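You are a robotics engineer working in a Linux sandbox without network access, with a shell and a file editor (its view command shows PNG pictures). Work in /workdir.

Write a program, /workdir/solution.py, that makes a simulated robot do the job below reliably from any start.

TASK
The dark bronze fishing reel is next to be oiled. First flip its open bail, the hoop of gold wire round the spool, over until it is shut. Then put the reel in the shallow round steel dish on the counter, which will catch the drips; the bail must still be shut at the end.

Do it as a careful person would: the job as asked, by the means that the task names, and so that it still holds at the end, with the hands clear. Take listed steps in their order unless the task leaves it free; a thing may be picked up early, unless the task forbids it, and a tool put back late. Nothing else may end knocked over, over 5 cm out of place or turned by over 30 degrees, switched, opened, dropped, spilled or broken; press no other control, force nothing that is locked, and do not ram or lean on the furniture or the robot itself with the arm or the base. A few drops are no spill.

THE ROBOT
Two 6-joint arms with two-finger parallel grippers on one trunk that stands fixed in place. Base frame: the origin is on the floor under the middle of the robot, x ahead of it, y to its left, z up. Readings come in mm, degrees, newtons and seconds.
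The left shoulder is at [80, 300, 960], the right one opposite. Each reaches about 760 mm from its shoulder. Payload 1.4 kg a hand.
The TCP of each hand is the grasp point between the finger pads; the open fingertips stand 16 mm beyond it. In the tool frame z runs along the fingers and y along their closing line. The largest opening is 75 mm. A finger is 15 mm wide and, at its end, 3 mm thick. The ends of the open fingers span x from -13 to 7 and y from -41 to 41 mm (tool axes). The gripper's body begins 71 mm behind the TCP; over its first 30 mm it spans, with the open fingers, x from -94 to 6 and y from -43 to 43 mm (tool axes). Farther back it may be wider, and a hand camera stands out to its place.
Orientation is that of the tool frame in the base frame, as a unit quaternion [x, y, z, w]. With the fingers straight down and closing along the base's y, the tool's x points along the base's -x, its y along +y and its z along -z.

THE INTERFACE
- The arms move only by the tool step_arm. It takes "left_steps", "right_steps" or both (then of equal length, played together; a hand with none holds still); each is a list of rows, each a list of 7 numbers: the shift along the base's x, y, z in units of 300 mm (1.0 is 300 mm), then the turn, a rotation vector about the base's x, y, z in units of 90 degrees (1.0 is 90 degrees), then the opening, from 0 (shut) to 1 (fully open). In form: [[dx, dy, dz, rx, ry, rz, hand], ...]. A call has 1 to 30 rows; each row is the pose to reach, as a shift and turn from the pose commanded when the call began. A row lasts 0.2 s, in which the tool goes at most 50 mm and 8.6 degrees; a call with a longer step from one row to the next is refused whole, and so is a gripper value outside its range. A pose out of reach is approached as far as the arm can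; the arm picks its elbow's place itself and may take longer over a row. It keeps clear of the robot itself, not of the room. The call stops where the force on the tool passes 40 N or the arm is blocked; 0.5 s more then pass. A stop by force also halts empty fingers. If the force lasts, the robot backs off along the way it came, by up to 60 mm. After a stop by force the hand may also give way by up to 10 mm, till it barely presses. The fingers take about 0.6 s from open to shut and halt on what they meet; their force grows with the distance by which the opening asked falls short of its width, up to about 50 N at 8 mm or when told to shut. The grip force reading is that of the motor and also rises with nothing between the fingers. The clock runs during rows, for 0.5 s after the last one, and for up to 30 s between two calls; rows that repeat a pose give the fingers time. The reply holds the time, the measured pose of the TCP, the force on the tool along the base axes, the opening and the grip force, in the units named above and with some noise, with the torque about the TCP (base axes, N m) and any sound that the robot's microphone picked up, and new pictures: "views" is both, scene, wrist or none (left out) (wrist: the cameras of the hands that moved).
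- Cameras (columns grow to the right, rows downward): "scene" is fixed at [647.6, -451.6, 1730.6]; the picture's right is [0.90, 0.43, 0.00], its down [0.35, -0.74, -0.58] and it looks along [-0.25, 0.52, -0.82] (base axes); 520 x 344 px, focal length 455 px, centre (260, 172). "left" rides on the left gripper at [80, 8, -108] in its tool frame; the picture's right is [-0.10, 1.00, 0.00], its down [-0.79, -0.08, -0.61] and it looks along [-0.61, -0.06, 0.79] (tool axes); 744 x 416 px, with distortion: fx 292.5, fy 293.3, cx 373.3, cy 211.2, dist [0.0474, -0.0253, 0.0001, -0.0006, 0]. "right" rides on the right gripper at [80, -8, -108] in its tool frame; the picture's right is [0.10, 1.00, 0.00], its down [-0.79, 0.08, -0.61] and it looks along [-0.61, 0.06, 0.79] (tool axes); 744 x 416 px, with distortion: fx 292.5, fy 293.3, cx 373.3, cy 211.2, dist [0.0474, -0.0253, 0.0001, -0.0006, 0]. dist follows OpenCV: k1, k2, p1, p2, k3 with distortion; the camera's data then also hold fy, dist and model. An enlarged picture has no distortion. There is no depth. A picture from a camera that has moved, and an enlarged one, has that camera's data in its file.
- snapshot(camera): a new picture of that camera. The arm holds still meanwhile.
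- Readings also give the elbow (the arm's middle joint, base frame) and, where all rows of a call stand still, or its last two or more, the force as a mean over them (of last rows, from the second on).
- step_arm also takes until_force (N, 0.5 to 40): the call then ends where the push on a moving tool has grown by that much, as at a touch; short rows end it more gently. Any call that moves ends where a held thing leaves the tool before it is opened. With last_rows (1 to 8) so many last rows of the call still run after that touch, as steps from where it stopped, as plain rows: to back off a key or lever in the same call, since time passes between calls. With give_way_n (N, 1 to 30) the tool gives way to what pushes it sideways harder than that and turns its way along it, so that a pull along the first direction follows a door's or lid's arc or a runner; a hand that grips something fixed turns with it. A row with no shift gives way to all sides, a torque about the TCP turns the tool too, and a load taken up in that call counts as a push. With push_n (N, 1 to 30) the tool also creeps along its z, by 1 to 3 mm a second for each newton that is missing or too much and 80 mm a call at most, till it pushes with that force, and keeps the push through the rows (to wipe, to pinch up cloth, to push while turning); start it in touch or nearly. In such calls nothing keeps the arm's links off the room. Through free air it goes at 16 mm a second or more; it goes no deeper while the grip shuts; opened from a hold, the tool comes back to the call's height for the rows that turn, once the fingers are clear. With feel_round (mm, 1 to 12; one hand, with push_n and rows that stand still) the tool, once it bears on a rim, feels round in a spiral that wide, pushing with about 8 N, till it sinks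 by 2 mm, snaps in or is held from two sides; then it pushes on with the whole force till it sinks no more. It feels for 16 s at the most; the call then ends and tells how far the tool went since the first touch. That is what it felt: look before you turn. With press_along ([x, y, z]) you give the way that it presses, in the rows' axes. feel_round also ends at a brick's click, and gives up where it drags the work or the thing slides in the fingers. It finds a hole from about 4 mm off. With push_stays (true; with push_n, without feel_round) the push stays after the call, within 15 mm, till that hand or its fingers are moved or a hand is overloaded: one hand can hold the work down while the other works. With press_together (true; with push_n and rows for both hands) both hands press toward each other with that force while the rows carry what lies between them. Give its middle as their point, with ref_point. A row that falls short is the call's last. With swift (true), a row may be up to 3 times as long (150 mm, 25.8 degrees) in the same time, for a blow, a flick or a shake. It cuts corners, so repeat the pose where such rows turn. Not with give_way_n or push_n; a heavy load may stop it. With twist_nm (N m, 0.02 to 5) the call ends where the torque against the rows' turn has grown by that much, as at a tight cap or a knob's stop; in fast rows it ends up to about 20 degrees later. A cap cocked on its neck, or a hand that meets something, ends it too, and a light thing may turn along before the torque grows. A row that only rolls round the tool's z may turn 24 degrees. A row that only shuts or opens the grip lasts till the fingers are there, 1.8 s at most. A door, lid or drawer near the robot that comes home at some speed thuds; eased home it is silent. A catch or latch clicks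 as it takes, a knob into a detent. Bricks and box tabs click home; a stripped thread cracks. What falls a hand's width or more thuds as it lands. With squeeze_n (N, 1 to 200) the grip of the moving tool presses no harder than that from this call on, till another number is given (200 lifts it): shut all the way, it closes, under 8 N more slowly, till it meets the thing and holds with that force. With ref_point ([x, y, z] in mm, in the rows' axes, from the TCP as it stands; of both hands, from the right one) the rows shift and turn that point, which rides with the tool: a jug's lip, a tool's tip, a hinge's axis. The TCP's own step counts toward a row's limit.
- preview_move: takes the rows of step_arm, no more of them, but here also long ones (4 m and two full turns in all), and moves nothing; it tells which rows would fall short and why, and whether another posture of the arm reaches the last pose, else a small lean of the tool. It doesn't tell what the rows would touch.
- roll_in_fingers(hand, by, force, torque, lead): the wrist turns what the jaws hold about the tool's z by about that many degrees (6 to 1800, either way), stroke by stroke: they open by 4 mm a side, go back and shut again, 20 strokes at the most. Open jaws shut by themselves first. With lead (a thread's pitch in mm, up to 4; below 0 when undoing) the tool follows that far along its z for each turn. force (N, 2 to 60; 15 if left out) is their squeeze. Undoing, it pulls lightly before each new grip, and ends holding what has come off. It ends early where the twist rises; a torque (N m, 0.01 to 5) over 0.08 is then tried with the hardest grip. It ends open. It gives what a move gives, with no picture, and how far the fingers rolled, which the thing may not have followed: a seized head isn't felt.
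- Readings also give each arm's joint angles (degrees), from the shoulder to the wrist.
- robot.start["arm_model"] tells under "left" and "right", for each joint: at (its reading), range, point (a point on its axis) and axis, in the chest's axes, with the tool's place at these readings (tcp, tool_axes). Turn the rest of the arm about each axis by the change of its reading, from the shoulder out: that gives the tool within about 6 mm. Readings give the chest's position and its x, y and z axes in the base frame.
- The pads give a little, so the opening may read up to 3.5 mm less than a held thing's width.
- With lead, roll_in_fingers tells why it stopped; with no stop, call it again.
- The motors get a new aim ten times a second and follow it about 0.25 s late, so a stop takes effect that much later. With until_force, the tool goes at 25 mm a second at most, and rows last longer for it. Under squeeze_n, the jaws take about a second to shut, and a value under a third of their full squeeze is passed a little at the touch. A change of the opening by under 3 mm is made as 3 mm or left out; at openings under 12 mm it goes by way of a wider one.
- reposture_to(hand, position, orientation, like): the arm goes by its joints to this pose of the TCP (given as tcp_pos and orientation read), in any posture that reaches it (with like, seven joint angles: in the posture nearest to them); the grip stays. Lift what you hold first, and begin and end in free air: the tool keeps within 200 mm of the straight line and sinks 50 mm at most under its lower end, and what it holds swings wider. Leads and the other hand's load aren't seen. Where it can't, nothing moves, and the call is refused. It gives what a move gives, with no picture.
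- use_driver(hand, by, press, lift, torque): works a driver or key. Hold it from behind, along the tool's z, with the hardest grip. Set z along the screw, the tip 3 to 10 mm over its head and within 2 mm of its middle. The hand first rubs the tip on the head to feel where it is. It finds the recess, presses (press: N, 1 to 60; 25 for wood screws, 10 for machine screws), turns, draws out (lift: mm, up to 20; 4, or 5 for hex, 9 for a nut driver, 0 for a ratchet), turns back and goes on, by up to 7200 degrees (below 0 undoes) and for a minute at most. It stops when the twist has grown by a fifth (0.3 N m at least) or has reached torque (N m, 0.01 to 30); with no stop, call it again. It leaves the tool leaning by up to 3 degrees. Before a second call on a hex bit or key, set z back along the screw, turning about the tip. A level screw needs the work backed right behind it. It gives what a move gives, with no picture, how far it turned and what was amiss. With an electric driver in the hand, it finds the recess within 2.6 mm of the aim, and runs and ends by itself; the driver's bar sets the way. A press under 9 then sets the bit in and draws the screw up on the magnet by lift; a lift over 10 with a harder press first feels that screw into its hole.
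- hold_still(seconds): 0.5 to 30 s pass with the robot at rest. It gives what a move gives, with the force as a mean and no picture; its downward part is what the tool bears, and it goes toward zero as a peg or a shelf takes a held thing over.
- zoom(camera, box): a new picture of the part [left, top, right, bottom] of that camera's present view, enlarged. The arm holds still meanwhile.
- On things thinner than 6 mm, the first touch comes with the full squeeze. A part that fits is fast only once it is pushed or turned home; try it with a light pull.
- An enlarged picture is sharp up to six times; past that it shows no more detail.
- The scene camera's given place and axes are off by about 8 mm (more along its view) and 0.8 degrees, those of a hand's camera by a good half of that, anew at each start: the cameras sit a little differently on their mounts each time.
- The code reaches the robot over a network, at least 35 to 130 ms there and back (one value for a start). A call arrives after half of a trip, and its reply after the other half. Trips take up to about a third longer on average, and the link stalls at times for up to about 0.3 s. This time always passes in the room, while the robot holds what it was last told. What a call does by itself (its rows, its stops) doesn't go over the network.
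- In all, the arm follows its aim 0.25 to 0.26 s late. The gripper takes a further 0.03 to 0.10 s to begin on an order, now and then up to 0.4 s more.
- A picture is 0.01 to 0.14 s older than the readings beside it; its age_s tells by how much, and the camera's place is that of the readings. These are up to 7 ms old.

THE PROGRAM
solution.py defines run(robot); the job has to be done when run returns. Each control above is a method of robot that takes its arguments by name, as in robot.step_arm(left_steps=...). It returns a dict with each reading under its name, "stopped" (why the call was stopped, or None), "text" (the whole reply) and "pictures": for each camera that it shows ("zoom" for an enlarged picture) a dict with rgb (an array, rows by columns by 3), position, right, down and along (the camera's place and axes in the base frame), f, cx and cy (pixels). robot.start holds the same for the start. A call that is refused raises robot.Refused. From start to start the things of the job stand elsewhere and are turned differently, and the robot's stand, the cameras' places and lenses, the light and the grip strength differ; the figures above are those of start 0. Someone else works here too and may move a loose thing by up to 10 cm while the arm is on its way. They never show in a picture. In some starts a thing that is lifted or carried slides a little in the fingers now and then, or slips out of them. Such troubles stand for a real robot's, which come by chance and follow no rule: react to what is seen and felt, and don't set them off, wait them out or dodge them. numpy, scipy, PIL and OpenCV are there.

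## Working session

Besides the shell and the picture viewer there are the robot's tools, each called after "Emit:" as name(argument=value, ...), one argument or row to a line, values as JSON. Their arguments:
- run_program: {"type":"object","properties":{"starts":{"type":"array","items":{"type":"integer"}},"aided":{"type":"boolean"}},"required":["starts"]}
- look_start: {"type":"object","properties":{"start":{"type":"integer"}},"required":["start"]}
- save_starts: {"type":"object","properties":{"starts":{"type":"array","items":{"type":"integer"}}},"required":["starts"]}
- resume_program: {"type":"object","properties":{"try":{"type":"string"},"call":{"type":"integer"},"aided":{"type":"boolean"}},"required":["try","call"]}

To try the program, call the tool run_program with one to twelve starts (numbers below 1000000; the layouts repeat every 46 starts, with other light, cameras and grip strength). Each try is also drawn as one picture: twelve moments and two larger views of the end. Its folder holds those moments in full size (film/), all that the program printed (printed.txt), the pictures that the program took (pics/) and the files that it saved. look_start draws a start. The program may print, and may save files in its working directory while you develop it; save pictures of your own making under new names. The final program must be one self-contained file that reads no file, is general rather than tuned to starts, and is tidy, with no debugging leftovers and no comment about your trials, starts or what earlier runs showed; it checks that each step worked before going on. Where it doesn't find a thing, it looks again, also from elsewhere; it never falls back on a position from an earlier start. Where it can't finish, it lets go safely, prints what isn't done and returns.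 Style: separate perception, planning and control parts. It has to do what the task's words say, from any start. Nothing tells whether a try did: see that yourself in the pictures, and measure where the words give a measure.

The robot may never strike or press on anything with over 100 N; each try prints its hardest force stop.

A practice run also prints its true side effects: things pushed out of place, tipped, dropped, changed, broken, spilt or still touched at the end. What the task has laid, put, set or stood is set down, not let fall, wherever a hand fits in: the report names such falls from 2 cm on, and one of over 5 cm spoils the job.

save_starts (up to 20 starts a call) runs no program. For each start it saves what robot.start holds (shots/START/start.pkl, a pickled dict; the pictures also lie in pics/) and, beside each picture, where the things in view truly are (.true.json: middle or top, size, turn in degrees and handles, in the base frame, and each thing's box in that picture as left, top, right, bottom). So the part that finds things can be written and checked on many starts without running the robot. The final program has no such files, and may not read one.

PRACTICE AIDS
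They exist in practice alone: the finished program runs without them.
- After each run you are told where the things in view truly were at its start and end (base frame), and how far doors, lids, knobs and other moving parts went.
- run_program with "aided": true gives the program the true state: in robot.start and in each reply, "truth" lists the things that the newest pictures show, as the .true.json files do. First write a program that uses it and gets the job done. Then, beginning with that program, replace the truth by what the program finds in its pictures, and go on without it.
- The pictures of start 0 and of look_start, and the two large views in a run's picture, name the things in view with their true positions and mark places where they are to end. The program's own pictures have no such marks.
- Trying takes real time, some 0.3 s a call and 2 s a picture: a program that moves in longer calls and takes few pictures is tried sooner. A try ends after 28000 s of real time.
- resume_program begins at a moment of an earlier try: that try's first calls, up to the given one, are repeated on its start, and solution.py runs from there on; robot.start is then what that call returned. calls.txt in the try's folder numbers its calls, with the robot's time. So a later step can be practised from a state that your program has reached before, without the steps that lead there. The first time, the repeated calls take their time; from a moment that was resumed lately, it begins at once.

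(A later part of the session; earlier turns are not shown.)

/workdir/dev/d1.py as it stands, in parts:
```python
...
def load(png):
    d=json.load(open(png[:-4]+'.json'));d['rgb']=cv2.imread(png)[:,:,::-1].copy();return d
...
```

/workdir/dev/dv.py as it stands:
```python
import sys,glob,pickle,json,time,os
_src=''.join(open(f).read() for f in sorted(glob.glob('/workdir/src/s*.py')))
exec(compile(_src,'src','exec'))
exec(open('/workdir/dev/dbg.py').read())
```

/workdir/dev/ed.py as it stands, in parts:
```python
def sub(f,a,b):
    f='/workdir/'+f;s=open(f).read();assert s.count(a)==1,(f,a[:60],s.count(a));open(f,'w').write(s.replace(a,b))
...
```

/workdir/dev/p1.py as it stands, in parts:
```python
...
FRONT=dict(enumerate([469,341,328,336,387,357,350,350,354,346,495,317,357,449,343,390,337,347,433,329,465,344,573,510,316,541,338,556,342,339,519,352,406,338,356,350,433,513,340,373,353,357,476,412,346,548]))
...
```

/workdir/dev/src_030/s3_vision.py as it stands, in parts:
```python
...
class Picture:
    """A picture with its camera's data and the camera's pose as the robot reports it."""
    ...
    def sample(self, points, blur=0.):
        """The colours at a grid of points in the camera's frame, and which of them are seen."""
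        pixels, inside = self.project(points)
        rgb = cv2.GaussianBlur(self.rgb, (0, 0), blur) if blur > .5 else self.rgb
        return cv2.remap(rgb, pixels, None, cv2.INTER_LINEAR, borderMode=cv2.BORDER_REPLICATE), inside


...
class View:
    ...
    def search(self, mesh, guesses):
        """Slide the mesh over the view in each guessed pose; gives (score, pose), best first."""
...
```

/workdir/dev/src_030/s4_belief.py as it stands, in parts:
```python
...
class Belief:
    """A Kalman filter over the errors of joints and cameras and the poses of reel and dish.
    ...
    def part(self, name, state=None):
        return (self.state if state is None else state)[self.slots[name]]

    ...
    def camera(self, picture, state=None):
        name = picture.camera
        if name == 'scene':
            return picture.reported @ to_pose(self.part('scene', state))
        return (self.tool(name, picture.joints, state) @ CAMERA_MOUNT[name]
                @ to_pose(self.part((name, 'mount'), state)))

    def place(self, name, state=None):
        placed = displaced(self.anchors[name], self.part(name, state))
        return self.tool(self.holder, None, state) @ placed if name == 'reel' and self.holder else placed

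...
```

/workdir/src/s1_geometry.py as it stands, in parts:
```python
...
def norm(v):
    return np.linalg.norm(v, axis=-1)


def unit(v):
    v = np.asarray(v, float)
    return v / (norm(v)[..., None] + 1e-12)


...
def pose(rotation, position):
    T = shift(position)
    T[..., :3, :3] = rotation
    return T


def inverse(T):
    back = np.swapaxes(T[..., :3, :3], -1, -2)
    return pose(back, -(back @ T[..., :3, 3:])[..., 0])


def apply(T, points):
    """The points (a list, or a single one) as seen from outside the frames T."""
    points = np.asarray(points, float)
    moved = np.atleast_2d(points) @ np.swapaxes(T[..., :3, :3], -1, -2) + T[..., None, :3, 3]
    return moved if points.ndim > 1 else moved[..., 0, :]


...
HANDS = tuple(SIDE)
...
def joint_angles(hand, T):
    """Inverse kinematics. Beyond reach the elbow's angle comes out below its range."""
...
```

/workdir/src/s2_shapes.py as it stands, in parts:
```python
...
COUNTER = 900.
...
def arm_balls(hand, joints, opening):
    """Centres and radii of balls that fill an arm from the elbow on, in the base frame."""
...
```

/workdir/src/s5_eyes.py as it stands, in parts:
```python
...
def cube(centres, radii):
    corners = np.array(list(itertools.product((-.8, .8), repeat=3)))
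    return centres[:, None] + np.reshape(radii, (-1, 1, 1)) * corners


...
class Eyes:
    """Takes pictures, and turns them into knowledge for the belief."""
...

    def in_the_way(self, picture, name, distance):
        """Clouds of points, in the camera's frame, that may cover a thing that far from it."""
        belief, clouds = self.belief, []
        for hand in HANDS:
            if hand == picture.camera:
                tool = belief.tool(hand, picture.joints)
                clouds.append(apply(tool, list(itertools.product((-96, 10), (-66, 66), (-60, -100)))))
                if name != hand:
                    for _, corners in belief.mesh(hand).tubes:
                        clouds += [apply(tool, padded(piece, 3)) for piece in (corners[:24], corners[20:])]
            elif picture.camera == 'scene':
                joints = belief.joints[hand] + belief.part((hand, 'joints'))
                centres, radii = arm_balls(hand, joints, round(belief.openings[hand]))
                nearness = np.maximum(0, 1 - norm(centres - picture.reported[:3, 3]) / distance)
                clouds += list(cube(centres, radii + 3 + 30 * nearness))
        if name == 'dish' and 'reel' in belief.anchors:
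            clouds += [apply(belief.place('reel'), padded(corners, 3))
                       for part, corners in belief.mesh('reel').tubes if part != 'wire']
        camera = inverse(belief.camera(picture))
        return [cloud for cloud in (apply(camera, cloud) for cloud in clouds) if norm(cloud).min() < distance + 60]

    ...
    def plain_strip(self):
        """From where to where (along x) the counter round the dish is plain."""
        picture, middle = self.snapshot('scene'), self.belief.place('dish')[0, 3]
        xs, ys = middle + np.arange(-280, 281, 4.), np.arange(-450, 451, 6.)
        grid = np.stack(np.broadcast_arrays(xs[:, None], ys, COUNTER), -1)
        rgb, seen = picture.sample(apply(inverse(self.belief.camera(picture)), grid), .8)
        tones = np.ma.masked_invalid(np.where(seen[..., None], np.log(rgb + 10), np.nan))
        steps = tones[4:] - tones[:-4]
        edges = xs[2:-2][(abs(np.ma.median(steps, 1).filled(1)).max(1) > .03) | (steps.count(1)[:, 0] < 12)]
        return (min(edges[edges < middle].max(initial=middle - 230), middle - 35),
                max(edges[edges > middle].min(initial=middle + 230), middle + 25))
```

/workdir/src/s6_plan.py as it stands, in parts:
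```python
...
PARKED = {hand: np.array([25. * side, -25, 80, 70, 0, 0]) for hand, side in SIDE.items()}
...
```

```bash
cd /workdir; for s in 309 312 315 316 317; do echo == $s; ls runs/031_start$s/pics | grep scene.png | tr '\n' ' '; echo; done; python3 - <<'E'
from PIL import Image
import glob
ims=[]
for s in (309,312,315,316,317):
    f=sorted(glob.glob(f'runs/031_start{s}/pics/*_scene.png'))
    ims.append([Image.open(f[0]),Image.open(f[1]),Image.open(f[-1])])
W,H=520,344
o=Image.new('RGB',(3*W,5*H))
for i,r in enumerate(ims):
    for j,im in enumerate(r): o.paste(im.resize((W,H)),(j*W,i*H))
o.save('viz/maskcheck.png')
E
cat runs/031_start312/notes.txt | head -70
```

```text
== 309
000_scene.png 009_scene.png 020_scene.png 033_scene.png 062_scene.png 119_scene.png 128_scene.png 
== 312
000_scene.png 009_scene.png 020_scene.png 031_scene.png 064_scene.png 073_scene.png 130_scene.png 139_scene.png 
== 315
000_scene.png 008_scene.png 011_scene.png 013_scene.png 073_scene.png 
== 316
000_scene.png 009_scene.png 020_scene.png 031_scene.png 059_scene.png 070_scene.png 127_scene.png 139_scene.png 
== 317
000_scene.png 009_scene.png 020_scene.png 031_scene.png 058_scene.png 067_scene.png 105_scene.png 133_scene.png 142_scene.png 
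c0 t0 survey 
c6 t13 find scene reel
c9 t32 find left reel
   #0 c11 left left 0.86 234 ok  d  
   #1 c12 left reel 0.59 703 ok  d [  0.3   0.6  -1.9  31.2 -30.7  -0.1] 
c14 t46 find scene dish
   #2 c16 scene dish 0.15 632 FAIL  d [0. 0. 0. 0. 0. 0.] 
c18 t53 find left dish
   #3 c20 left left 0.83 243 ok  d  
   #4 c21 left dish 0.52 577 ok  d [0.1 0.1 0.  0.5 5.7 0.1] 
c24 t60 inspect left reel
   #5 c27 left reel 0.68 1142 ok bail 118 0 d [-0.8  0.1  2.8 12.8  0.8 -0.1] 
c29 t73 choose_step 
c29 t73 inspect left reel
   #6 c32 left reel 0.60 826 ok bail 118 0 d [ 0.1  0.   0.   1.3  0.3 -0.1] 
c32 t106 flip Fl(28,5)
   #7 c35 left reel 0.68 939 ok bail 118 0 d [ 0.1 -0.1 -0.2  2.5 -1.2 -0.5] 
c35 t116 set_grip (('left', 0), array([523.3, 157.8, 975. ]))
c42 t128 back_out 
c42 t128 set_grip (('left', 0), array([ 540.8,   67.7, 1034.7]))
c44 t131 survey 
c46 t136 set_grip (('left', 75.0), array([ 282.1,  405.1, 1212.2]))
   #9 c48 scene reel 0.00 0 FAIL  d [0. 0. 0. 0. 0. 0.] 
c48 t138 find scene reel
   #11 c49 scene reel 0.00 0 FAIL  d [0. 0. 0. 0. 0. 0.] 
   #12 c53 left reel 0.58 342 ok  d [-0.   0.   0.4 -0.7 -1.6 -0.1] 
   #13 c56 scene dish 0.00 0 FAIL  d [0. 0. 0. 0. 0. 0.] 
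c56 t165 find scene dish
   #14 c57 scene dish 0.00 0 FAIL  d [0. 0. 0. 0. 0. 0.] 
   #15 c59 scene dish 0.17 644 FAIL  d [0. 0. 0. 0. 0. 0.] 
   #16 c62 left dish 0.53 579 ok  d [-0.   0.   0.  -0.6  0.2  0. ] 
c64 t178 inspect left reel
   #17 c67 left reel 0.66 1240 ok bail 0 0 d [-0.3  0.1  0.2 -0.3 -0.4  0.4] 
c69 t190 choose_step 
c69 t190 inspect left dish
   #18 c72 left dish 0.55 654 ok  d [-0.2  0.1 -0.   0.6 -7.8 -0.2] 
c72 t200 inspect left reel
   #19 c75 left reel 0.66 1179 ok bail 0 0 d [-0.   0.1  0.3 -0.6  3.7  0.6] 
c75 t206 pick_up Ll(61,37)
   #20 c78 left reel 0.67 975 ok bail 0 0 d [ 0.1  0.1  0.2  0.4 -1.3 -0.1] 
c82 t216 set_grip (('left', 0), array([560. ,  54.9, 991.2]))
c85 t219 deliver 
   #21 c87 left reel 0.66 916 ok bail 0 0 d [ 0.1  0.  -0.2  0.5  0.2  0.8] 
   #22 c90 left dish 0.50 143 ok  d [ 0.  -0.  -0.   1.4 -1.4 -0. ] 
   #23 c92 left reel 0.67 917 ok bail 0 0 d [ 0.1 -0.2 -0.   0.3  0.2 -0.3] 
c92 t231 set_down (array([ 521.4, -192.2,  961. ]), array([ -0.5,  -0.5,   0.4,   4. ,  -1.1, -32.5]))
c100 t243 set_grip (('left', 75.0), array([ 514.3, -167. ,  996.1]))
c101 t244 back_out 
c101 t244 set_grip (('left', 75.0), array([ 514.4, -167. ,  996.5]))
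c103 t248 survey 
   #25 c106 scene reel 0.00 0 FAIL  d [0. 0. 0. 0. 0. 0.] 
c106 t255 find scene reel
   #27 c107 scene reel 0.00 0 FAIL  d [0. 0. 0. 0. 0. 0.] 
   #30 c111 left reel 0.51 1199 ok bail 0 0 d [-1.1  0.7 -0.3  0.4 -2.8  1.5] 
   #31 c114 scene dish 0.00 0 FAIL  d [0. 0. 0. 0. 0. 0.] 
c114 t297 find scene dish
   #32 c115 scene dish 0.00 0 FAIL  d [0. 0. 0. 0. 0. 0.] 
   #33 c119 left dish 0.53 322 ok  d [-0.   0.1 -0.  -0.5  1.1 -0. ] 
```

View /workdir/viz/maskcheck.png

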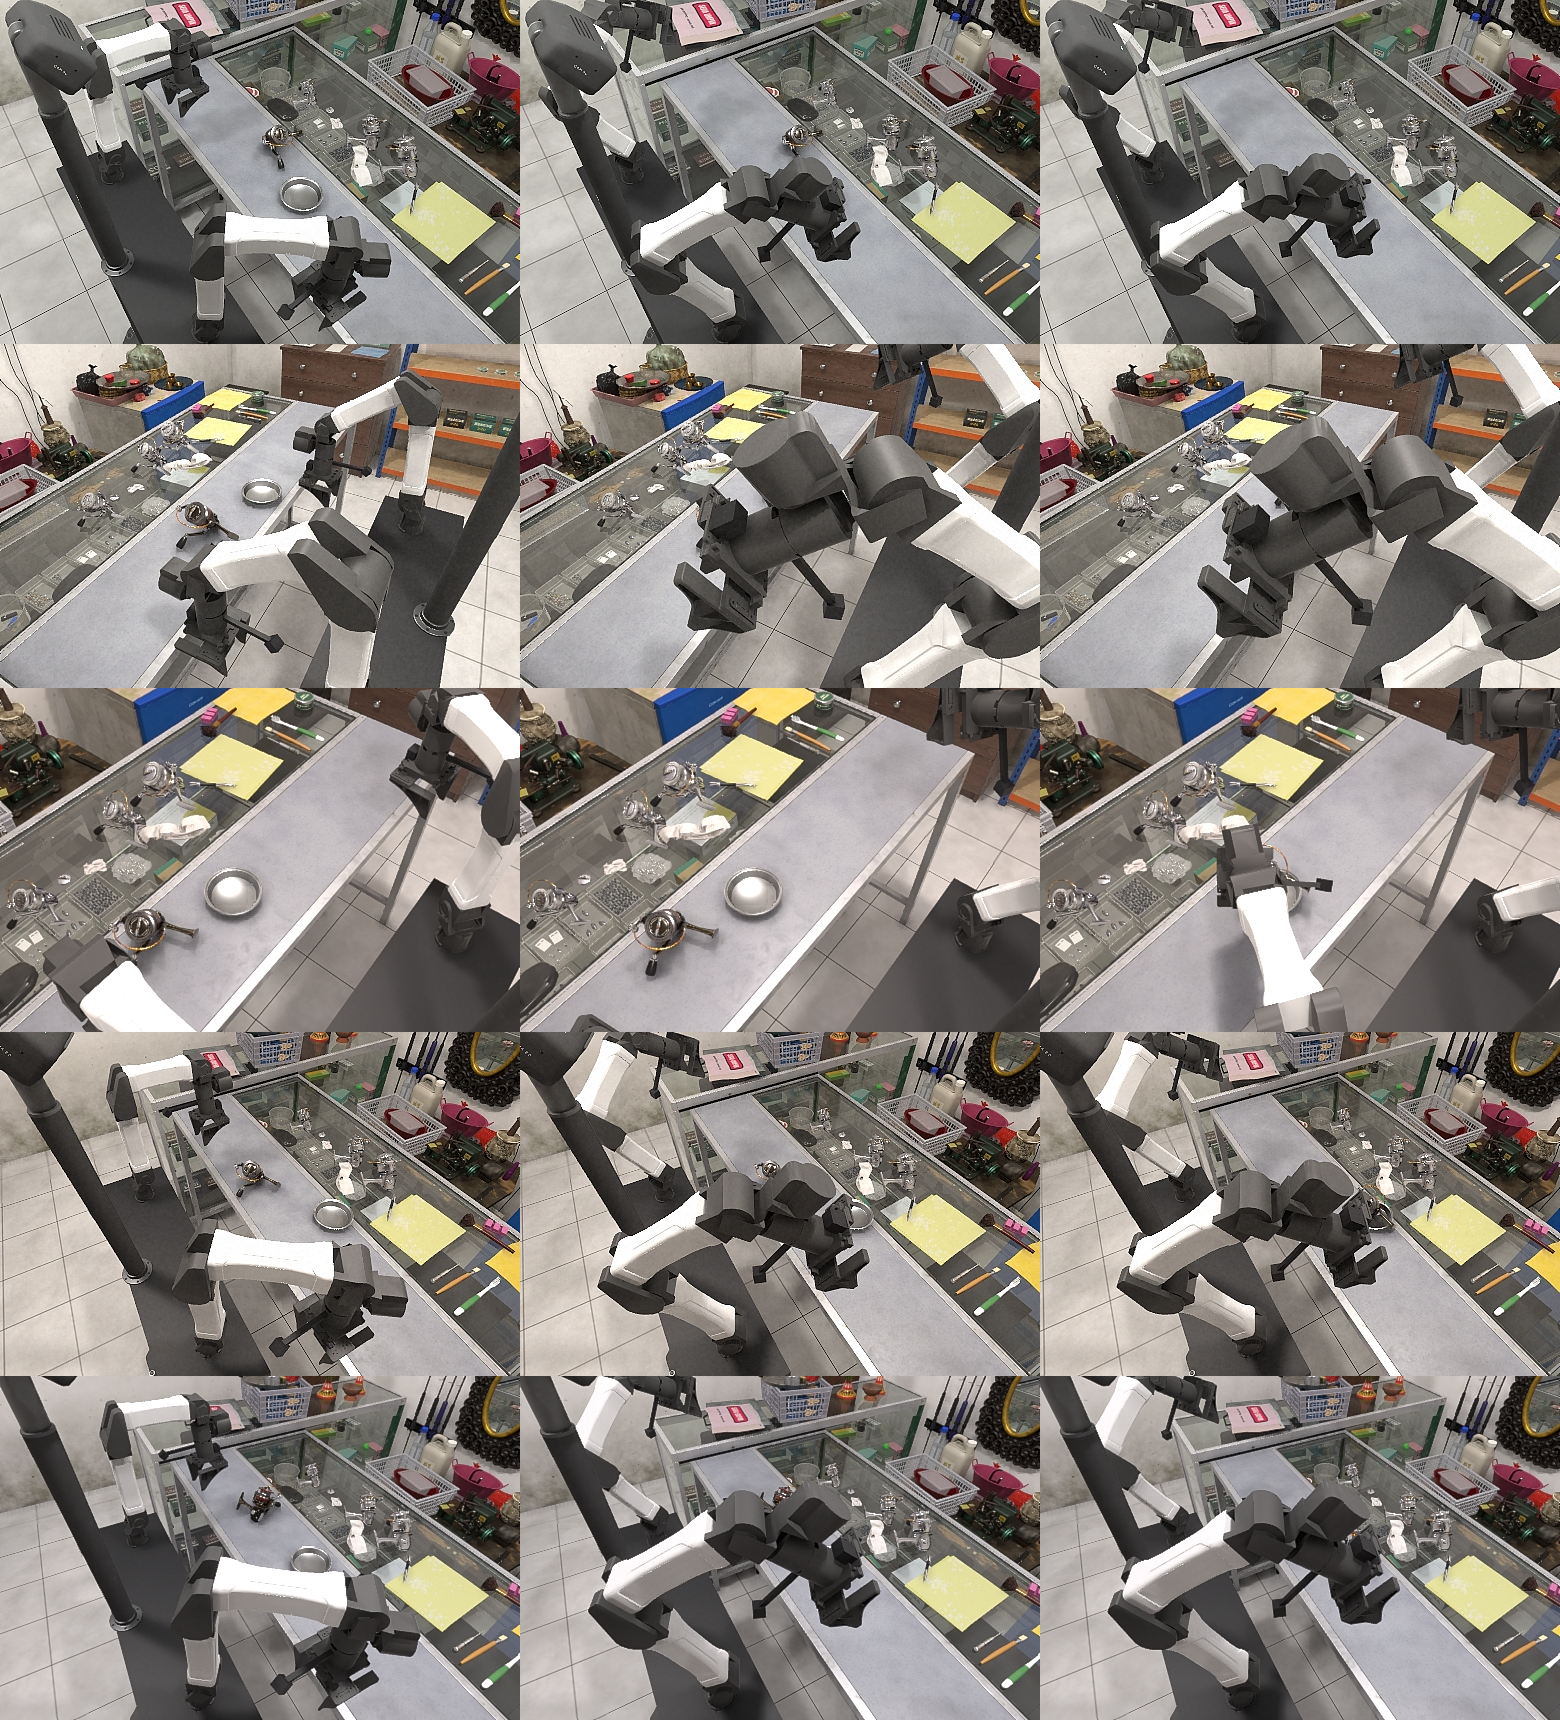

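```bash
cd /workdir; cat dev/dbg.py; echo ----; cat /tmp/g2.py; echo ----; cat /tmp/g3.py; grep -h -i strip runs/031_start*/notes.txt | head -20
```

```text
import pickle,time
np.set_printoptions(precision=1,suppress=True,linewidth=200)
def true_reel(truth):
    T={x['name'].replace('bronze reel','').strip():x for x in truth or []}
    if 'rotor' not in T: return None
    Z=-unit(T['rotor']['axis']);o=np.array(T['rotor']['pivot'])
    if 'crank' in T: Y=-np.array(T['crank']['axis']);X=np.cross(Y,Z)
    elif 'grip' in T: Y=np.array(T['grip']['axis']);X=np.cross(Y,Z)
    elif '' in T:
        X=unit(np.array(T['']['centre'])-o);X=unit(X-Z*(X@Z));X=Rotation.from_rotvec(-Z*np.arctan2(3.5,39.3)).apply(X);Y=np.cross(Z,X)
    else: return None
    U,_,V=np.linalg.svd(np.c_[X,Y,Z]);return pose(U@V,o)
def true_dish(truth):
    D=[x['centre'] for x in truth or [] if 'dish' in x['name']]
    return np.array([D[0][0],D[0][1],D[0][2]-11.]) if D else None
def true_parts(truth): return {x['name'].replace('bronze reel ','')[:2]:x['now'] for x in truth or [] if 'now' in x}
def layout(s):
    import glob,json
    t=[]
    for f in glob.glob(f'/workdir/shots/{s}/pics/*.true.json'):
        d=json.load(open(f));t+=d if isinstance(d,list) else d['things']
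    return true_reel(t),true_dish(t)
def overlay(v,m,X,txt='',size=300):
    X=inverse(v.frame)@X;i,n,L,_=v.outline(m,X);P=apply(X,m.points[i]);D=m.pieces[i]@X[:3,:3].T/4;k=size/v.size
    o=(255*(v.rgb[:,:,::-1]/max(v.rgb.max(),1))**.7).astype(np.uint8);o[~v.valid]//=2;o=np.ascontiguousarray(cv2.resize(o,(size,size),interpolation=cv2.INTER_AREA))
    f=lambda P:np.round(((v.pixels(P)+.5)*k-.5)*16).astype(int)
    for a,b in zip(f(P-D),f(P+D)): cv2.line(o,tuple(a),tuple(b),(0,255,0),1,cv2.LINE_AA,4)
    cv2.putText(o,txt,(3,14),0,.45,(0,0,255),1,cv2.LINE_AA)
    return o
def sheet(ims,nc,name='/workdir/viz/a.png'):
    ims=list(ims)
    while len(ims)%nc: ims.append(ims[0]*0)
    cv2.imwrite(name,np.vstack([np.hstack(ims[i:i+nc]) for i in range(0,len(ims),nc)]))
----
exec(open('/workdir/dev/p1.py').read().split("if __name__")[0])
import glob,json
def hidden(cam,h,q,pts):
    c,r=arm_balls(h,q,75);s,e=link_frames(h,q)[:2];c=np.r_[c,np.linspace(s[:3,3],e[:3,3],5)];r=np.r_[r,[50]*5]
    d=unit(pts-cam);rel=c-cam;t=d@rel.T;perp=np.sqrt(np.maximum(0,(rel*rel).sum(1)-t*t))
    return ((perp<r+10)&(t>0)).any(1).mean()
cams={}
for f in glob.glob('shots/*/pics/*scene.json')+glob.glob('runs/*/pics/000_scene.json'):
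    s=int(f.split('/')[1].split('start')[-1]);cams[s]=np.array(json.load(open(f))['position'])
print(len(cams))
cands=[(25,-25,80,70),(45,-25,80,70),(65,-25,80,70),(5,-25,80,70),(-10,-25,80,70),(25,-45,50,80),(25,-55,45,70),(45,-55,45,70),(5,-55,45,70)]
for q in cands: print(q,tool_pose('left',np.r_[q,0,0])[:3,3],link_frames('left',np.r_[q,0,0])[1][:3,3])
for s,cam in sorted(cams.items()):
    f=FRONT[s%46];pts=np.array([[x,y,930] for x in np.arange(f+30,f+290,30) for y in range(-350,351,30)])
    for h in HANDS:
        v=[hidden(cam,h,np.array([q[0]*SIDE[h],*q[1:],0,0]),pts) for q in cands]
        if v[0]>.02: print(s,cam.round(),h,' '.join('%2d'%(100*x) for x in v))
----
exec(open('/workdir/dev/p1.py').read().split("if __name__")[0])
import glob,json
def hidden(cam,h,q,pts):
    c,r=arm_balls(h,q,75);s,e=link_frames(h,q)[:2];c=np.r_[c,np.linspace(s[:3,3],e[:3,3],5)];r=np.r_[r,[50]*5]
    d=unit(pts-cam);rel=c-cam;t=d@rel.T;perp=np.sqrt(np.maximum(0,(rel*rel).sum(1)-t*t))
    return ((perp<r+10)&(t>0)).any(1).mean()
cams={}
for f in glob.glob('shots/*/pics/*scene.json')+glob.glob('runs/*/pics/000_scene.json'):
    s=int(f.split('/')[1].split('start')[-1]);cams[s]=np.array(json.load(open(f))['position'])
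print(len(cams))

P={s:np.array([[x,y,930] for x in np.arange(FRONT[s%46]+10,FRONT[s%46]+290,40) for y in range(-400,401,40)]) for s in cams}
near={s:c for s,c in cams.items() if c[0]<500}
print(len(near))
for q in [(25,-25,80,70),(25,-35,65,75),(35,-35,65,75),(25,-40,60,75),(35,-40,60,75),(25,-45,50,80),(35,-45,50,80),(25,-45,60,70),(35,-45,60,70),(25,-45,70,70),(35,-45,70,70),(35,-35,50,80),(35,-30,50,75),(35,-35,60,60)]:
    v=np.array([max(hidden(c,h,np.array([q[0]*SIDE[h],*q[1:],0,0]),P[s]) for h in HANDS) for s,c in near.items()])
    qq=np.r_[q,0,0];c,r=arm_balls('left',qq,75)
    print(q,'max %.2f mean %.3f n>0 %d'%(v.max(),v.mean(),(v>0).sum()),'box',(c-r[:,None]).min(0),(c+r[:,None]).max(0))
```

```bash
cd /workdir; cat dev/w0.py; echo ----; cat /tmp/b1.py; echo ---; sed -n 1,25p dev/p1.py; echo; cat dev/k1.py dev/k2.py dev/w1.py
```

```text
# ---------------------------------------------------------------- development wrapper
IMS=[];LOG=[];CALLS=[];NOTES=[]
def note(*a): NOTES.append(' '.join(map(str,a)))
class Spy:
    def __init__(s,r): s.r=r;s.start=r.start;s.Refused=r.Refused;s.truth=r.start.get('truth');s.n=0;s.t=0;CALLS.append(('start',{},{a:b for a,b in r.start.items() if a!='pictures'}))
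    def __getattr__(s,k):
        f=getattr(s.r,k)
        def g(*a,**kw):
            o=f(*a,**kw);s.n+=1;s.t=o.get('t',s.t);CALLS.append((k,kw,{a:b for a,b in o.items() if a!='pictures'}))
            if o.get('pictures'): s.truth=o.get('truth')
            if o.get('stopped'): note('STOP',s.n,o['stopped'])
            for l in o['text'].split('\n'):
                if 'out of reach' in l or 'sound' in l or 'heard' in l: note('  !',s.n,l[:150])
            return o
        return g
_fit=Eyes.fit
def _fit2(self,picture,name):
    b=copy.deepcopy(self.belief);fit,v=_fit(self,picture,name);LOG.append((picture.camera,picture.data,name,b,self.robot.truth))
    IMS.append(overlay(v,self.belief.mesh(name),fit.pose,f'{len(IMS)} {picture.camera} {name} {fit.quality:.2f} {fit.seen:.0f}',240));self.last=fit;return fit,v
Eyes.fit=_fit2
_fr=Eyes.fit_reel
def _fr2(self,picture):
    r=_fr(self,picture);self.last=r[0];return r
Eyes.fit_reel=_fr2
_study=Eyes.study
def _study2(self,picture,name,*a):
    was=self.bail_seen;self.bail_seen=False;before=self.belief.place(name) if name in self.belief.anchors else None
    ok=_study(self,picture,name,*a);b=self.belief;t=self.robot.truth;e=''
    if name=='reel' and true_reel(t) is not None: e=f'err {difference(true_reel(t),b.place(name))} {true_parts(t).get("ba")} {true_parts(t).get("ro")}'
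    if name=='dish' and true_dish(t) is not None: e=f'err {b.place(name)[:3,3]-true_dish(t)}'
    note(f'   #{len(IMS)-1} c{self.robot.n} {picture.camera} {name} {self.last.quality:.2f} {self.last.seen:.0f}','ok' if ok else 'FAIL',(f'bail {b.bail} {b.rotor}' if self.bail_seen else ''),'d',difference(before,b.place(name)) if before is not None else '',e)
    self.bail_seen|=was;return ok
Eyes.study=_study2
def _trace(cls,name,show=lambda *a:''):
    f=getattr(cls,name)
    def g(self,*a,**k):
        note(f'c{self.robot.n} t{self.robot.t:.0f} {name}',show(self,*a))
        try: return f(self,*a,**k)
        except Setback as e:
            if not hasattr(e,'noted'): e.noted=1;note('SETBACK',e)
            raise
    setattr(cls,name,g)
def _dir(T): d=-(RESTING@T)[:3,2];return '(%d,%d)'%(heading(d),np.degrees(np.arcsin(d[2])))
SUMMARY=[]
def _s(x): SUMMARY.append(x);return x
_trace(Job,'survey');_trace(Job,'inspect',lambda s,h,n,q:h+' '+n);_trace(Job,'flip',lambda s,h,st:_s('F'+h[0]+_dir(st[0])))
_trace(Job,'pick_up',lambda s,h,g:_s(('U' if g.hold.width==11 else 'T' if g.hold.width<30 else 'S' if apply(g.pose,[-7,0,2])[2]<30 else 'L')+h[0]+_dir(g.pose)))
_trace(Job,'deliver');_trace(Job,'set_down',lambda s,h,c:(c.target[:3,3],difference(s.belief.tool(h),c.end)));_trace(Job,'put_down');_trace(Arms,'set_grip',lambda s,*a:(a,s.belief.tool(a[0])[:3,3]));_trace(Job,'back_out');_trace(Job,'choose_step');_trace(Eyes,'find',lambda s,c,n:c+' '+n)
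_run=run
def run(robot):
    r=Spy(robot);t=time.process_time()
    try: _run(r)
    finally:
        print(*SUMMARY,'calls',r.n,'t',round(r.t),'cpu',round(time.process_time()-t),'fails',sum('FAIL' in n for n in NOTES))
        open('notes.txt','w').write('\n'.join(NOTES)+'\n')
        pickle.dump(CALLS,open('calls.pkl','wb'))
        for k in range(0,len(IMS),30): sheet(IMS[k:k+30],6,f'fits{k//30}.png')
        pickle.dump([(a,b,c,d.__dict__,e) for a,b,c,d,e in LOG],open('log.pkl','wb'))
----
exec(open('/workdir/dev/dv.py').read())
import glob
class R: start=None
def eyes(L,i):
    b=Belief();b.__dict__.update(copy.deepcopy(L[i][3]));e=Eyes.__new__(Eyes);e.belief=b;e.bail_seen=False;return e,Picture(L[i][0],L[i][1])
for d in sorted(glob.glob('runs/0[23][0-9]_start*')):
    if d[5:8] not in ('026','027','028','029','030'): continue
    L=pickle.load(open(d+'/log.pkl','rb'));idx=[i for i,l in enumerate(L) if l[2]=='reel' and not l[3]['holder']]
    i=idx[-1]
    while i-1 in idx and L[i-1][1] is L[i][1]: i-=1
    if '303' in d: i=10
    e,p=eyes(L,i);calls=[];f=e.try_level
    def g(p,q):
        t=tilt_of(e.belief.place('reel'));f(p,q);calls.append('try %.1f->%.1f q%.2f'%(t,tilt_of(e.belief.place('reel')),q))
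    e.try_level=g;ok=e.study(p,'reel');b=e.belief;w=World(b.place('reel'),b.bail,b.rotor,*[None]*2,b.place('dish'),*[None]*4)
    print(d[5:],p.camera,ok,'tilt %.1f rotor %d off %.1f'%(tilt_of(w.reel),b.rotor,off_seat(w)),calls)
---
exec(open('/workdir/dev/dv.py').read())
FRONT=dict(enumerate([469,341,328,336,387,357,350,350,354,346,495,317,357,449,343,390,337,347,433,329,465,344,573,510,316,541,338,556,342,339,519,352,406,338,356,350,433,513,340,373,353,357,476,412,346,548]))
def world(s):
    Q,D=layout(s);Q=shift([*Q[:2,3],0])@turn('z',heading(Q[:3,2]))@RESTING
    return World(Q,118,0,[RESTING],[],shift(D),(FRONT[s],FRONT[s]+248),apply(Q,reel_mesh(118,0).corners)[:,0].max(),{h:ERRORS[h,'joints'][0] for h in HANDS},2)
def describe(w,st):
    T=w.reel@(st.stroke[0] if isinstance(st,Flip) else st.grasp.pose);d=-T[:3,2]
    az=(heading(d)-heading(w.reel[:3,2])+180)%360-180;s='%s(%d,%d'%(st.hand[0],az,np.degrees(np.arcsin(d[2])))
    if isinstance(st,Flip): return 'F'+s+')'
    return ('U' if st.grasp.hold.width==11 else 'T' if st.grasp.hold.width<30 else 'S' if apply(st.grasp.pose,[-7,0,2])[2]<30 else 'L')+s+' s%.1f)->'%sag(st.hand,joint_angles(st.hand,T),apply(w.reel,REEL_MASS_CENTRE))+('dish' if st.carry.into_dish else '%d,%d,%d'%(*st.carry.target[:2,3],heading(st.carry.target[:3,2])))
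def play(w):
    out=[];t=time.time()
    for k in range(7):
        c,st=Planner(w,0).next_step()
        if st is None or not np.isfinite(c): out.append('STUCK');break
        out.append('%.1f '%c+describe(w,st))
        if isinstance(st,Flip): w=w._replace(bail=0)
        elif st.carry.into_dish: break
        else:
            w=w._replace(reel=st.carry.target)
            if angle_between(w.reel[2,:3],RESTING[2,:3])<5: w=w._replace(attitudes=[RESTING])
    return ' | '.join(out)+' %ds'%(time.time()-t)
if __name__=='__main__':
  for s in eval(sys.argv[1]):
    w=world(s);print(s,'%d,%d,%d'%(*w.reel[:2,3],heading(w.reel[:3,2])),play(w),flush=True)

KINDS=['slip','slip','slide','slide','dish','reel']
KINDS=['slide']

# ---------------------------------------------------------------- trouble injected to test the recovery
import zlib
PLAN={}
_init=Job.__init__
def _init2(self,robot):
    _init(self,robot);p=robot.start['pictures']['scene']['position']
    self.rng=np.random.default_rng(zlib.crc32(repr((p,robot.start['left_tcp_pos'])).encode()))
    PLAN['kind']=KINDS[self.rng.integers(len(KINDS))];PLAN['n']=0;SUMMARY.append('['+PLAN['kind']+']');JOB.append(self)
JOB=[];Job.__init__=_init2
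_follow=Arms.follow
def _follow2(self,hand,way,pace,*a,**k):
    job=JOB[0];kind=PLAN['kind']
    if pace==CARRYING and len(way)>4 and not PLAN['n'] and kind in('slip','slide'):
        PLAN['n']=1;m=int(job.rng.integers(2,len(way)-1));_follow(self,hand,way[:m],pace);note('INJECT',kind)
        g=self.belief.openings[hand]
        try: self.command(hand,[self.commands[hand]]*(8 if kind=='slip' else 2),squeeze_n=1 if kind=='slip' else 5 if g>30 else 3)
        finally: self.note(self.robot.step_arm(**{hand+'_steps':[[0,0,0,0,0,0,0]]*3},squeeze_n=200));note('opening',g,self.belief.openings[hand])
        return _follow(self,hand,way[m:],pace)
    return _follow(self,hand,way,pace,*a,**k)
Arms.follow=_follow2
def _displace(job,name):
    a=job.rng.uniform(0,6.28);d=job.rng.uniform(30,100)*np.array([np.cos(a),np.sin(a),0]);PLAN['n']=1;note('INJECT',name,d)
    job.belief.anchors[name]=shift(d)@job.belief.anchors[name]
_pick=Job.pick_up
def _pick2(self,hand,grasp):
    if PLAN['kind']=='dish' and not PLAN['n'] and self.belief.bail==0: _displace(self,'dish')
    return _pick(self,hand,grasp)
Job.pick_up=_pick2
_check=Job.check_on
def _check2(self,name,*cams):
    if PLAN['kind']=='reel' and not PLAN['n'] and name=='reel' and len(cams)==2 and not self.belief.holder: _displace(self,'reel')
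    return _check(self,name,*cams)
Job.check_on=_check2
```

```bash
cd /workdir; cat > /tmp/st1.py <<'E'
exec(open('/workdir/dev/p1.py').read().split("if __name__")[0])
import glob,json,re
from PIL import Image
def pic(f):
    d=json.load(open(f));d['rgb']=np.array(Image.open(f[:-5]+'.png').convert('RGB'));return d
for d in sorted(glob.glob('runs/0[23][0-9]_start*')):
    if int(d[5:8])<26: continue
    s=int(d.split('start')[1]);L=pickle.load(open(d+'/log.pkl','rb'));notes=open(d+'/notes.txt').read().split('\n')
    k=next(i for i,n in enumerate(notes) if re.search(r' dish .* ok',n));idx=int(re.search(r'#(\d+)',notes[k]).group(1))
    b=Belief();b.__dict__.update(copy.deepcopy(L[idx+1][3]))
    C=pickle.load(open(d+'/calls.pkl','rb'));c0=int(re.search(r' c(\d+)',notes[k]).group(1))
    fs=sorted(glob.glob(d+'/pics/*_scene.json'))
    # the snapshot for the strip is the first whole scene picture after the dish was found
    n=sum(1 for c in C[:c0+1] if c[0]=='snapshot' and c[1]['camera']=='scene')
    e=Eyes.__new__(Eyes);e.belief=b;out=[]
    for f in (fs[n+1],fs[0]):
        D=pic(f);D.setdefault('f',D.get('focal_px'));e.snapshot=lambda c:Picture('scene',D);out.append(np.array(e.plain_strip())-FRONT[s%46])
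    print(d[5:],np.round(D['position']),*out)
E
python3 -c "
import json;print(json.load(open('runs/031_start312/pics/000_scene.json')))"; OMP_NUM_THREADS=1 python3 /tmp/st1.py
```

```text
{'position': [78.9, 589.9, 1555.6], 'right': [-0.8833, -0.4688, 0.0], 'down': [-0.3005, 0.5661, -0.7676], 'along': [0.3599, -0.678, -0.6409], 'f': 350.5, 'cx': 260.0, 'cy': 172.0, 'age_s': 0.12}
026_start184 [ 300. -593. 1630.] [ 20.4 264.4] [ 24.4 264.4]
026_start188 [1052.  -58. 1582.] [ 19.8 219.8] [ 27.8 219.8]
026_start190 [  99. -718. 2092.] [-15. 229.] [-15. 229.]
026_start191 [ 662. -519. 1834.] [-11.3 236.7] [-11.3 236.7]
026_start192 [ 140. -497. 1823.] [-22.5 221.5] [-22.5 221.5]
026_start193 [ 761. -648. 1686.] [-10.8 238.2] [-10.8 238.2]
026_start197 [ 128. -614. 2024.] [ 39.4 283.4] [ 39.4 283.4]
026_start198 [ 403. -753. 1655.] [ -4.4 239.6] [ -8.4 239.6]
026_start199 [ 585.  704. 1535.] [ -2.4 146.6] [ -2.4 146.6]
026_start200 [1056. -438. 1658.] [ -0.1 247.9] [ -0.1 247.9]
026_start201 [ 837.  192. 1819.] [-18. 238.] [-18. 238.]
026_start202 [ 164. -454. 1737.] [  0.2 256.2] [  0.2 256.2]
027_start205 [1251. -124. 1527.] [ 23.6 263.6] [ 23.6 263.6]
027_start206 [1232.  104. 1577.] [ 12.5 248.5] [ 12.5 248.5]
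027_start219 [1408.    1. 1886.] [  2. 242.] [  2. 242.]
027_start221 [ 122.  404. 1702.] [-11.6 232.4] [-15.6 232.4]
027_start237 [ 970. -597. 1524.] [-20. 228.] [-20. 228.]
027_start246 [1191. -132. 1607.] [ 10.2 254.2] [ 10.2 254.2]
028_start200 [1056. -438. 1658.] [ -0.1 247.9] [ -0.1 247.9]
028_start207 [1167.   28. 1663.] [-13.3 234.7] [ -5.3 234.7]
028_start208 [1452.   78. 1707.] [ 40.2 284.2] [ 40.2 284.2]
028_start209 [ 946. -548. 1530.] [ -5.9 242.1] [ -5.9 242.1]
028_start210 [1515. -145. 1785.] [ 14.9 258.9] [ 14.9 258.9]
028_start211 [ 228.  446. 1724.] [-26.7 225.3] [-26.7 225.3]
028_start212 [ -41. -547. 1680.] [ -7.6 248.4] [-15.6 240.4]
028_start213 [ 906. -263. 1748.] [  6.7 254.7] [  6.7 254.7]
028_start214 [1054.  351. 1528.] [-32.3 215.7] [-24.3  67.7]
028_start216 [ 112. -687. 2001.] [-19.2 224.8] [-19.2 224.8]
028_start225 [ 160. -623. 1719.] [-36.7 219.3] [-28.7 219.3]
028_start226 [1073.  164. 1747.] [ 27.7 282.7] [ 29.7 282.7]
029_start185 [ -18. -852. 1941.] [  5.5 249.5] [  5.5 249.5]
029_start186 [ 989. -360. 1570.] [ 19.6 267.6] [ 19.6 267.6]
029_start187 [ 948.   70. 1708.] [ 16. 256.] [ 16. 256.]
029_start189 [1243.  645. 1702.] [ 58.1 302.1] [ 62.1 302.1]
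029_start194 [ 519.  585. 1718.] [ -3.2 240.8] [ -3.2 240.8]
029_start195 [ 996. -501. 1547.] [ 33.2 281.2] [ 41.2 281.2]
029_start196 [1176. -308. 1551.] [ -7. 241.] [ -7. 241.]
029_start203 [ 265. -812. 1549.] [ 42.7 259.7] [ 10.7 259.7]
029_start204 [  -4.  386. 1592.] [ 23.5 271.5] [ 19.5 267.5]
029_start215 [ 500. -740. 1681.] [-17.3 237.7] [-17.3 237.7]
029_start217 [1133. -268. 1591.] [ -0.3 247.7] [ -0.3 247.7]
029_start228 [ 948.  227. 1827.] [  0.8 244.8] [  0.8 244.8]
030_start300 [ 999.  348. 1576.] [ 13.3 261.3] [ 13.3 261.3]
030_start301 [ 131. -615. 2019.] [ -4.7 239.3] [ -4.7 239.3]
030_start302 [1095.  -77. 1748.] [  5.6 257.6] [  5.6 257.6]
030_start303 [ 164.  937. 1720.] [ -3.1 248.9] [ -3.1 248.9]
030_start304 [ 692. -749. 1538.] [ 11.4 259.4] [ 11.4 259.4]
030_start305 [1025. -245. 1639.] [  6.7 250.7] [  6.7 250.7]
030_start306 [ 255. -469. 1725.] [-26.1 213.9] [-21.1  77.9]
030_start307 [ 269. -658. 1742.] [-11.3 241.7] [-11.3 241.7]
030_start308 [ 731.  535. 1711.] [-14.1 229.9] [-14.1 229.9]
030_start309 [ -96. -761. 1974.] [ -2.5 249.5] [  1.5 249.5]
030_start310 [ 822.  568. 1558.] [-19.6 228.4] [-19.6 228.4]
030_start311 [1080. -496. 1572.] [  2.4 246.4] [  2.4 246.4]
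031_start303 [ 164.  937. 1720.] [ -3.1 248.9] [ -3.1 248.9]
031_start307 [ 269. -658. 1742.] [-11.2 241.8] [-11.2 241.8]
031_start309 [ -96. -761. 1974.] [  1.8 253.8] [  1.8 253.8]
031_start312 [  79.  590. 1556.] [ 11.7 246.7] [ -1.3 238.7]
031_start313 [ 195.  502. 1671.] [-36.6 211.4] [-40.6 215.4]
031_start314 [ 424.  616. 1651.] [ -2.1 241.9] [ -2.1 241.9]
031_start315 [  56.  369. 1759.] [-41.5 202.5] [-41.5 202.5]
031_start316 [  48. -601. 1697.] [-10.2 249.8] [ -2.2 241.8]
031_start317 [  20. -630. 1645.] [101.9 216.9] [-31.1 224.9]
031_start318 [1518. -189. 1790.] [ 21.1 276.1] [ 21.1 276.1]
```

```bash
cd /workdir; cp -r src dev/src_031; python3 - <<'E'
exec(open('dev/ed.py').read())
S5='src/s5_eyes.py'
sub(S5,'''    def in_the_way(self, picture, name, distance):
        """Clouds of points, in the camera's frame, that may cover a thing that far from it."""
        belief, clouds = self.belief, []
''','''    def arm_cover(self, picture, hand, distance):
        """Balls round an arm, wider near the camera, that cover it against things that far away."""
        joints = self.belief.joints[hand] + self.belief.part((hand, 'joints'))
        centres, radii = arm_balls(hand, joints, round(self.belief.openings[hand]))
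        nearness = np.maximum(0, 1 - norm(centres - picture.reported[:3, 3]) / distance)
        return centres, radii + 3 + 30 * nearness

    def in_the_way(self, picture, name, distance):
        """Clouds of points, in the camera's frame, that may cover a thing that far from it."""
        belief, clouds = self.belief, []
''')
sub(S5,'''                joints = belief.joints[hand] + belief.part((hand, 'joints'))
                centres, radii = arm_balls(hand, joints, round(belief.openings[hand]))
                nearness = np.maximum(0, 1 - norm(centres - picture.reported[:3, 3]) / distance)
                clouds += list(cube(centres, radii + 3 + 30 * nearness))
''','''                clouds += list(cube(*self.arm_cover(picture, hand, distance)))
''')
sub(S5,'''        rgb, seen = picture.sample(apply(inverse(self.belief.camera(picture)), grid), .8)
''','''        into_camera = inverse(self.belief.camera(picture))
        points = apply(into_camera, grid)
        rgb, seen = picture.sample(points, .8)
        for hand in HANDS:
            for centre, radius in zip(*self.arm_cover(picture, hand, norm(points).mean())):
                seen &= norm(np.cross(unit(points), apply(into_camera, centre))) > radius
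''')
E
dev/mk.sh w0; cat dev/dv.py | head; sed -i 's/for f in (fs\[n+1\],fs\[0\]):/b.joints=dict(PARKED);b.openings={h:75 for h in HANDS}\n    for f in (fs[n+1],):/' /tmp/st1.py; OMP_NUM_THREADS=1 python3 /tmp/st1.py
```

```text
import sys,glob,pickle,json,time,os
_src=''.join(open(f).read() for f in sorted(glob.glob('/workdir/src/s*.py')))
exec(compile(_src,'src','exec'))
exec(open('/workdir/dev/dbg.py').read())
026_start184 [ 300. -593. 1630.] [ 20.4 264.4]
026_start188 [1052.  -58. 1582.] [ 19.8 219.8]
026_start190 [  99. -718. 2092.] [-15. 229.]
026_start191 [ 662. -519. 1834.] [-11.3 236.7]
026_start192 [ 140. -497. 1823.] [-22.5 221.5]
026_start193 [ 761. -648. 1686.] [-10.8 238.2]
026_start197 [ 128. -614. 2024.] [ 39.4 283.4]
026_start198 [ 403. -753. 1655.] [ -4.4 239.6]
026_start199 [ 585.  704. 1535.] [ -2.4 146.6]
026_start200 [1056. -438. 1658.] [ -0.1 247.9]
026_start201 [ 837.  192. 1819.] [-18. 238.]
026_start202 [ 164. -454. 1737.] [  4.2 256.2]
027_start205 [1251. -124. 1527.] [ 23.6 263.6]
027_start206 [1232.  104. 1577.] [ 12.5 248.5]
027_start219 [1408.    1. 1886.] [  2. 242.]
027_start221 [ 122.  404. 1702.] [-11.6 232.4]
027_start237 [ 970. -597. 1524.] [-20. 228.]
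027_start246 [1191. -132. 1607.] [ 10.2 254.2]
028_start200 [1056. -438. 1658.] [ -0.1 247.9]
028_start207 [1167.   28. 1663.] [-13.3 234.7]
028_start208 [1452.   78. 1707.] [ 40.2 284.2]
028_start209 [ 946. -548. 1530.] [ -5.9 242.1]
028_start210 [1515. -145. 1785.] [ 14.9 258.9]
028_start211 [ 228.  446. 1724.] [-26.7 225.3]
028_start212 [ -41. -547. 1680.] [ -7.6 240.4]
028_start213 [ 906. -263. 1748.] [  6.7 254.7]
028_start214 [1054.  351. 1528.] [-32.3 215.7]
028_start216 [ 112. -687. 2001.] [-19.2 224.8]
028_start225 [ 160. -623. 1719.] [-36.7 219.3]
028_start226 [1073.  164. 1747.] [ 27.7 282.7]
029_start185 [ -18. -852. 1941.] [  5.5 249.5]
029_start186 [ 989. -360. 1570.] [ 19.6 267.6]
029_start187 [ 948.   70. 1708.] [ 16. 256.]
029_start189 [1243.  645. 1702.] [ 58.1 302.1]
029_start194 [ 519.  585. 1718.] [ -3.2 240.8]
029_start195 [ 996. -501. 1547.] [ 33.2 281.2]
029_start196 [1176. -308. 1551.] [ -7. 241.]
029_start203 [ 265. -812. 1549.] [ 14.7 259.7]
029_start204 [  -4.  386. 1592.] [ 23.5 263.5]
029_start215 [ 500. -740. 1681.] [-17.3 237.7]
029_start217 [1133. -268. 1591.] [ -0.3 247.7]
029_start228 [ 948.  227. 1827.] [  0.8 244.8]
030_start300 [ 999.  348. 1576.] [ 13.3 261.3]
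030_start301 [ 131. -615. 2019.] [ -4.7 239.3]
030_start302 [1095.  -77. 1748.] [  5.6 257.6]
030_start303 [ 164.  937. 1720.] [ -3.1 248.9]
030_start304 [ 692. -749. 1538.] [ 11.4 259.4]
030_start305 [1025. -245. 1639.] [  6.7 250.7]
030_start306 [ 255. -469. 1725.] [-26.1 213.9]
030_start307 [ 269. -658. 1742.] [-11.3 241.7]
030_start308 [ 731.  535. 1711.] [-14.1 229.9]
030_start309 [ -96. -761. 1974.] [  1.5 249.5]
030_start310 [ 822.  568. 1558.] [-19.6 228.4]
030_start311 [1080. -496. 1572.] [  2.4 246.4]
031_start303 [ 164.  937. 1720.] [ -3.1 248.9]
031_start307 [ 269. -658. 1742.] [-11.2 241.8]
031_start309 [ -96. -761. 1974.] [  1.8 249.8]
031_start312 [  79.  590. 1556.] [11.7 71.7]
031_start313 [ 195.  502. 1671.] [-36.6 211.4]
031_start314 [ 424.  616. 1651.] [ -2.1 241.9]
031_start315 [  56.  369. 1759.] [-41.5 202.5]
031_start316 [  48. -601. 1697.] [-10.2 241.8]
031_start317 [  20. -630. 1645.] [-27.1 212.9]
031_start318 [1518. -189. 1790.] [ 21.1 276.1]
```

```bash
cd /workdir; cat > /tmp/st2.py <<'E'
exec(open('/workdir/dev/p1.py').read().split("if __name__")[0])
import glob,json,re
from PIL import Image
def pic(f):
    d=json.load(open(f));d['rgb']=np.array(Image.open(f[:-5]+'.png').convert('RGB'));return d
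def strip(self,pics,masks):
    middle=self.belief.place('dish')[0,3]
    xs, ys = middle + np.arange(-280, 281, 4.), np.arange(-450, 451, 6.)
    grid = np.stack(np.broadcast_arrays(xs[:, None], ys, COUNTER), -1);T=[]
    for picture,m in zip(pics,masks):
        into_camera = inverse(self.belief.camera(picture));points = apply(into_camera, grid)
        rgb, seen = picture.sample(points, .8)
        if m is not None:
            self.belief.joints=m
            for hand in HANDS:
                for centre, radius in zip(*self.arm_cover(picture, hand, norm(points).mean())):
                    seen &= norm(np.cross(unit(points), apply(into_camera, centre))) > radius
        T.append(np.where(seen[..., None], np.log(rgb + 10), np.nan))
    tones=np.ma.masked_invalid(np.concatenate(T,1))
    steps = tones[4:] - tones[:-4]
    edges = xs[2:-2][(abs(np.ma.median(steps, 1).filled(1)).max(1) > .03) | (steps.count(1)[:, 0] < 12)]
    return np.array((min(edges[edges < middle].max(initial=middle - 230), middle - 35),max(edges[edges > middle].min(initial=middle + 230), middle + 25)))
W=[]
for d in sorted(glob.glob('runs/0[23][0-9]_start*')):
    if int(d[5:8])<26: continue
    s=int(d.split('start')[1]);L=pickle.load(open(d+'/log.pkl','rb'));notes=open(d+'/notes.txt').read().split('\n')
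    k=next(i for i,n in enumerate(notes) if re.search(r' dish .* ok',n));idx=int(re.search(r'#(\d+)',notes[k]).group(1))
    b=Belief();b.__dict__.update(copy.deepcopy(L[idx+1][3]))
    C=pickle.load(open(d+'/calls.pkl','rb'));c0=int(re.search(r' c(\d+)',notes[k]).group(1))
    fs=sorted(glob.glob(d+'/pics/*_scene.json'))
    n=sum(1 for c in C[:c0+1] if c[0]=='snapshot' and c[1]['camera']=='scene')
    e=Eyes.__new__(Eyes);e.belief=b;b.openings={h:75 for h in HANDS}
    st=C[0][2];q0={h:joint_angles(h,pose(Rotation.from_quat(st[h+'_orientation']).as_matrix(),st[h+'_tcp_pos'])) for h in HANDS}
    P=[Picture('scene',pic(f)) for f in (fs[n+1],fs[0])]
    out=[strip(e,P[:1],[None]),strip(e,P,[None,None]),strip(e,P,[dict(PARKED),None]),strip(e,P,[dict(PARKED),q0]),strip(e,P[1:],[q0])]
    w=[o[1]-o[0] for o in out];W.append(w)
    if min(w)<232 or max(w)>262: print(d[5:],*[(o-FRONT[s%46]).round() for o in out])
W=np.array(W);print(np.sort(W,0)[:5].round(),np.sort(W,0)[-3:].round())
E
OMP_NUM_THREADS=1 python3 /tmp/st2.py
```

```text
026_start188 [ 20. 220.] [ 24. 220.] [ 24. 220.] [ 24. 220.] [ 28. 220.]
026_start199 [ -2. 147.] [ -2. 147.] [ -2. 147.] [ -2. 147.] [ -2. 147.]
027_start221 [-12. 232.] [-12. 232.] [-12. 232.] [-12. 232.] [ 40. 232.]
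028_start212 [ -8. 248.] [-16. 240.] [-16. 240.] [-16. 240.] [-36. 240.]
028_start214 [-32. 216.] [-28. 216.] [-28. 216.] [-28. 216.] [-24.  68.]
029_start203 [ 43. 260.] [ 43. 260.] [ 15. 260.] [ 15. 260.] [ 15. 260.]
030_start306 [-26. 214.] [-26. 214.] [-26. 214.] [-26. 214.] [-30.  78.]
031_start317 [102. 217.] [-31. 221.] [-31. 217.] [-31. 217.] [-31. 225.]
[[115. 149. 149. 149.  92.]
 [149. 196. 196. 196. 108.]
 [200. 217. 240. 240. 149.]
 [217. 240. 240. 240. 192.]
 [235. 240. 240. 240. 192.]] [[256. 256. 256. 255. 256.]
 [256. 256. 256. 256. 256.]
 [260. 260. 256. 256. 276.]]
```

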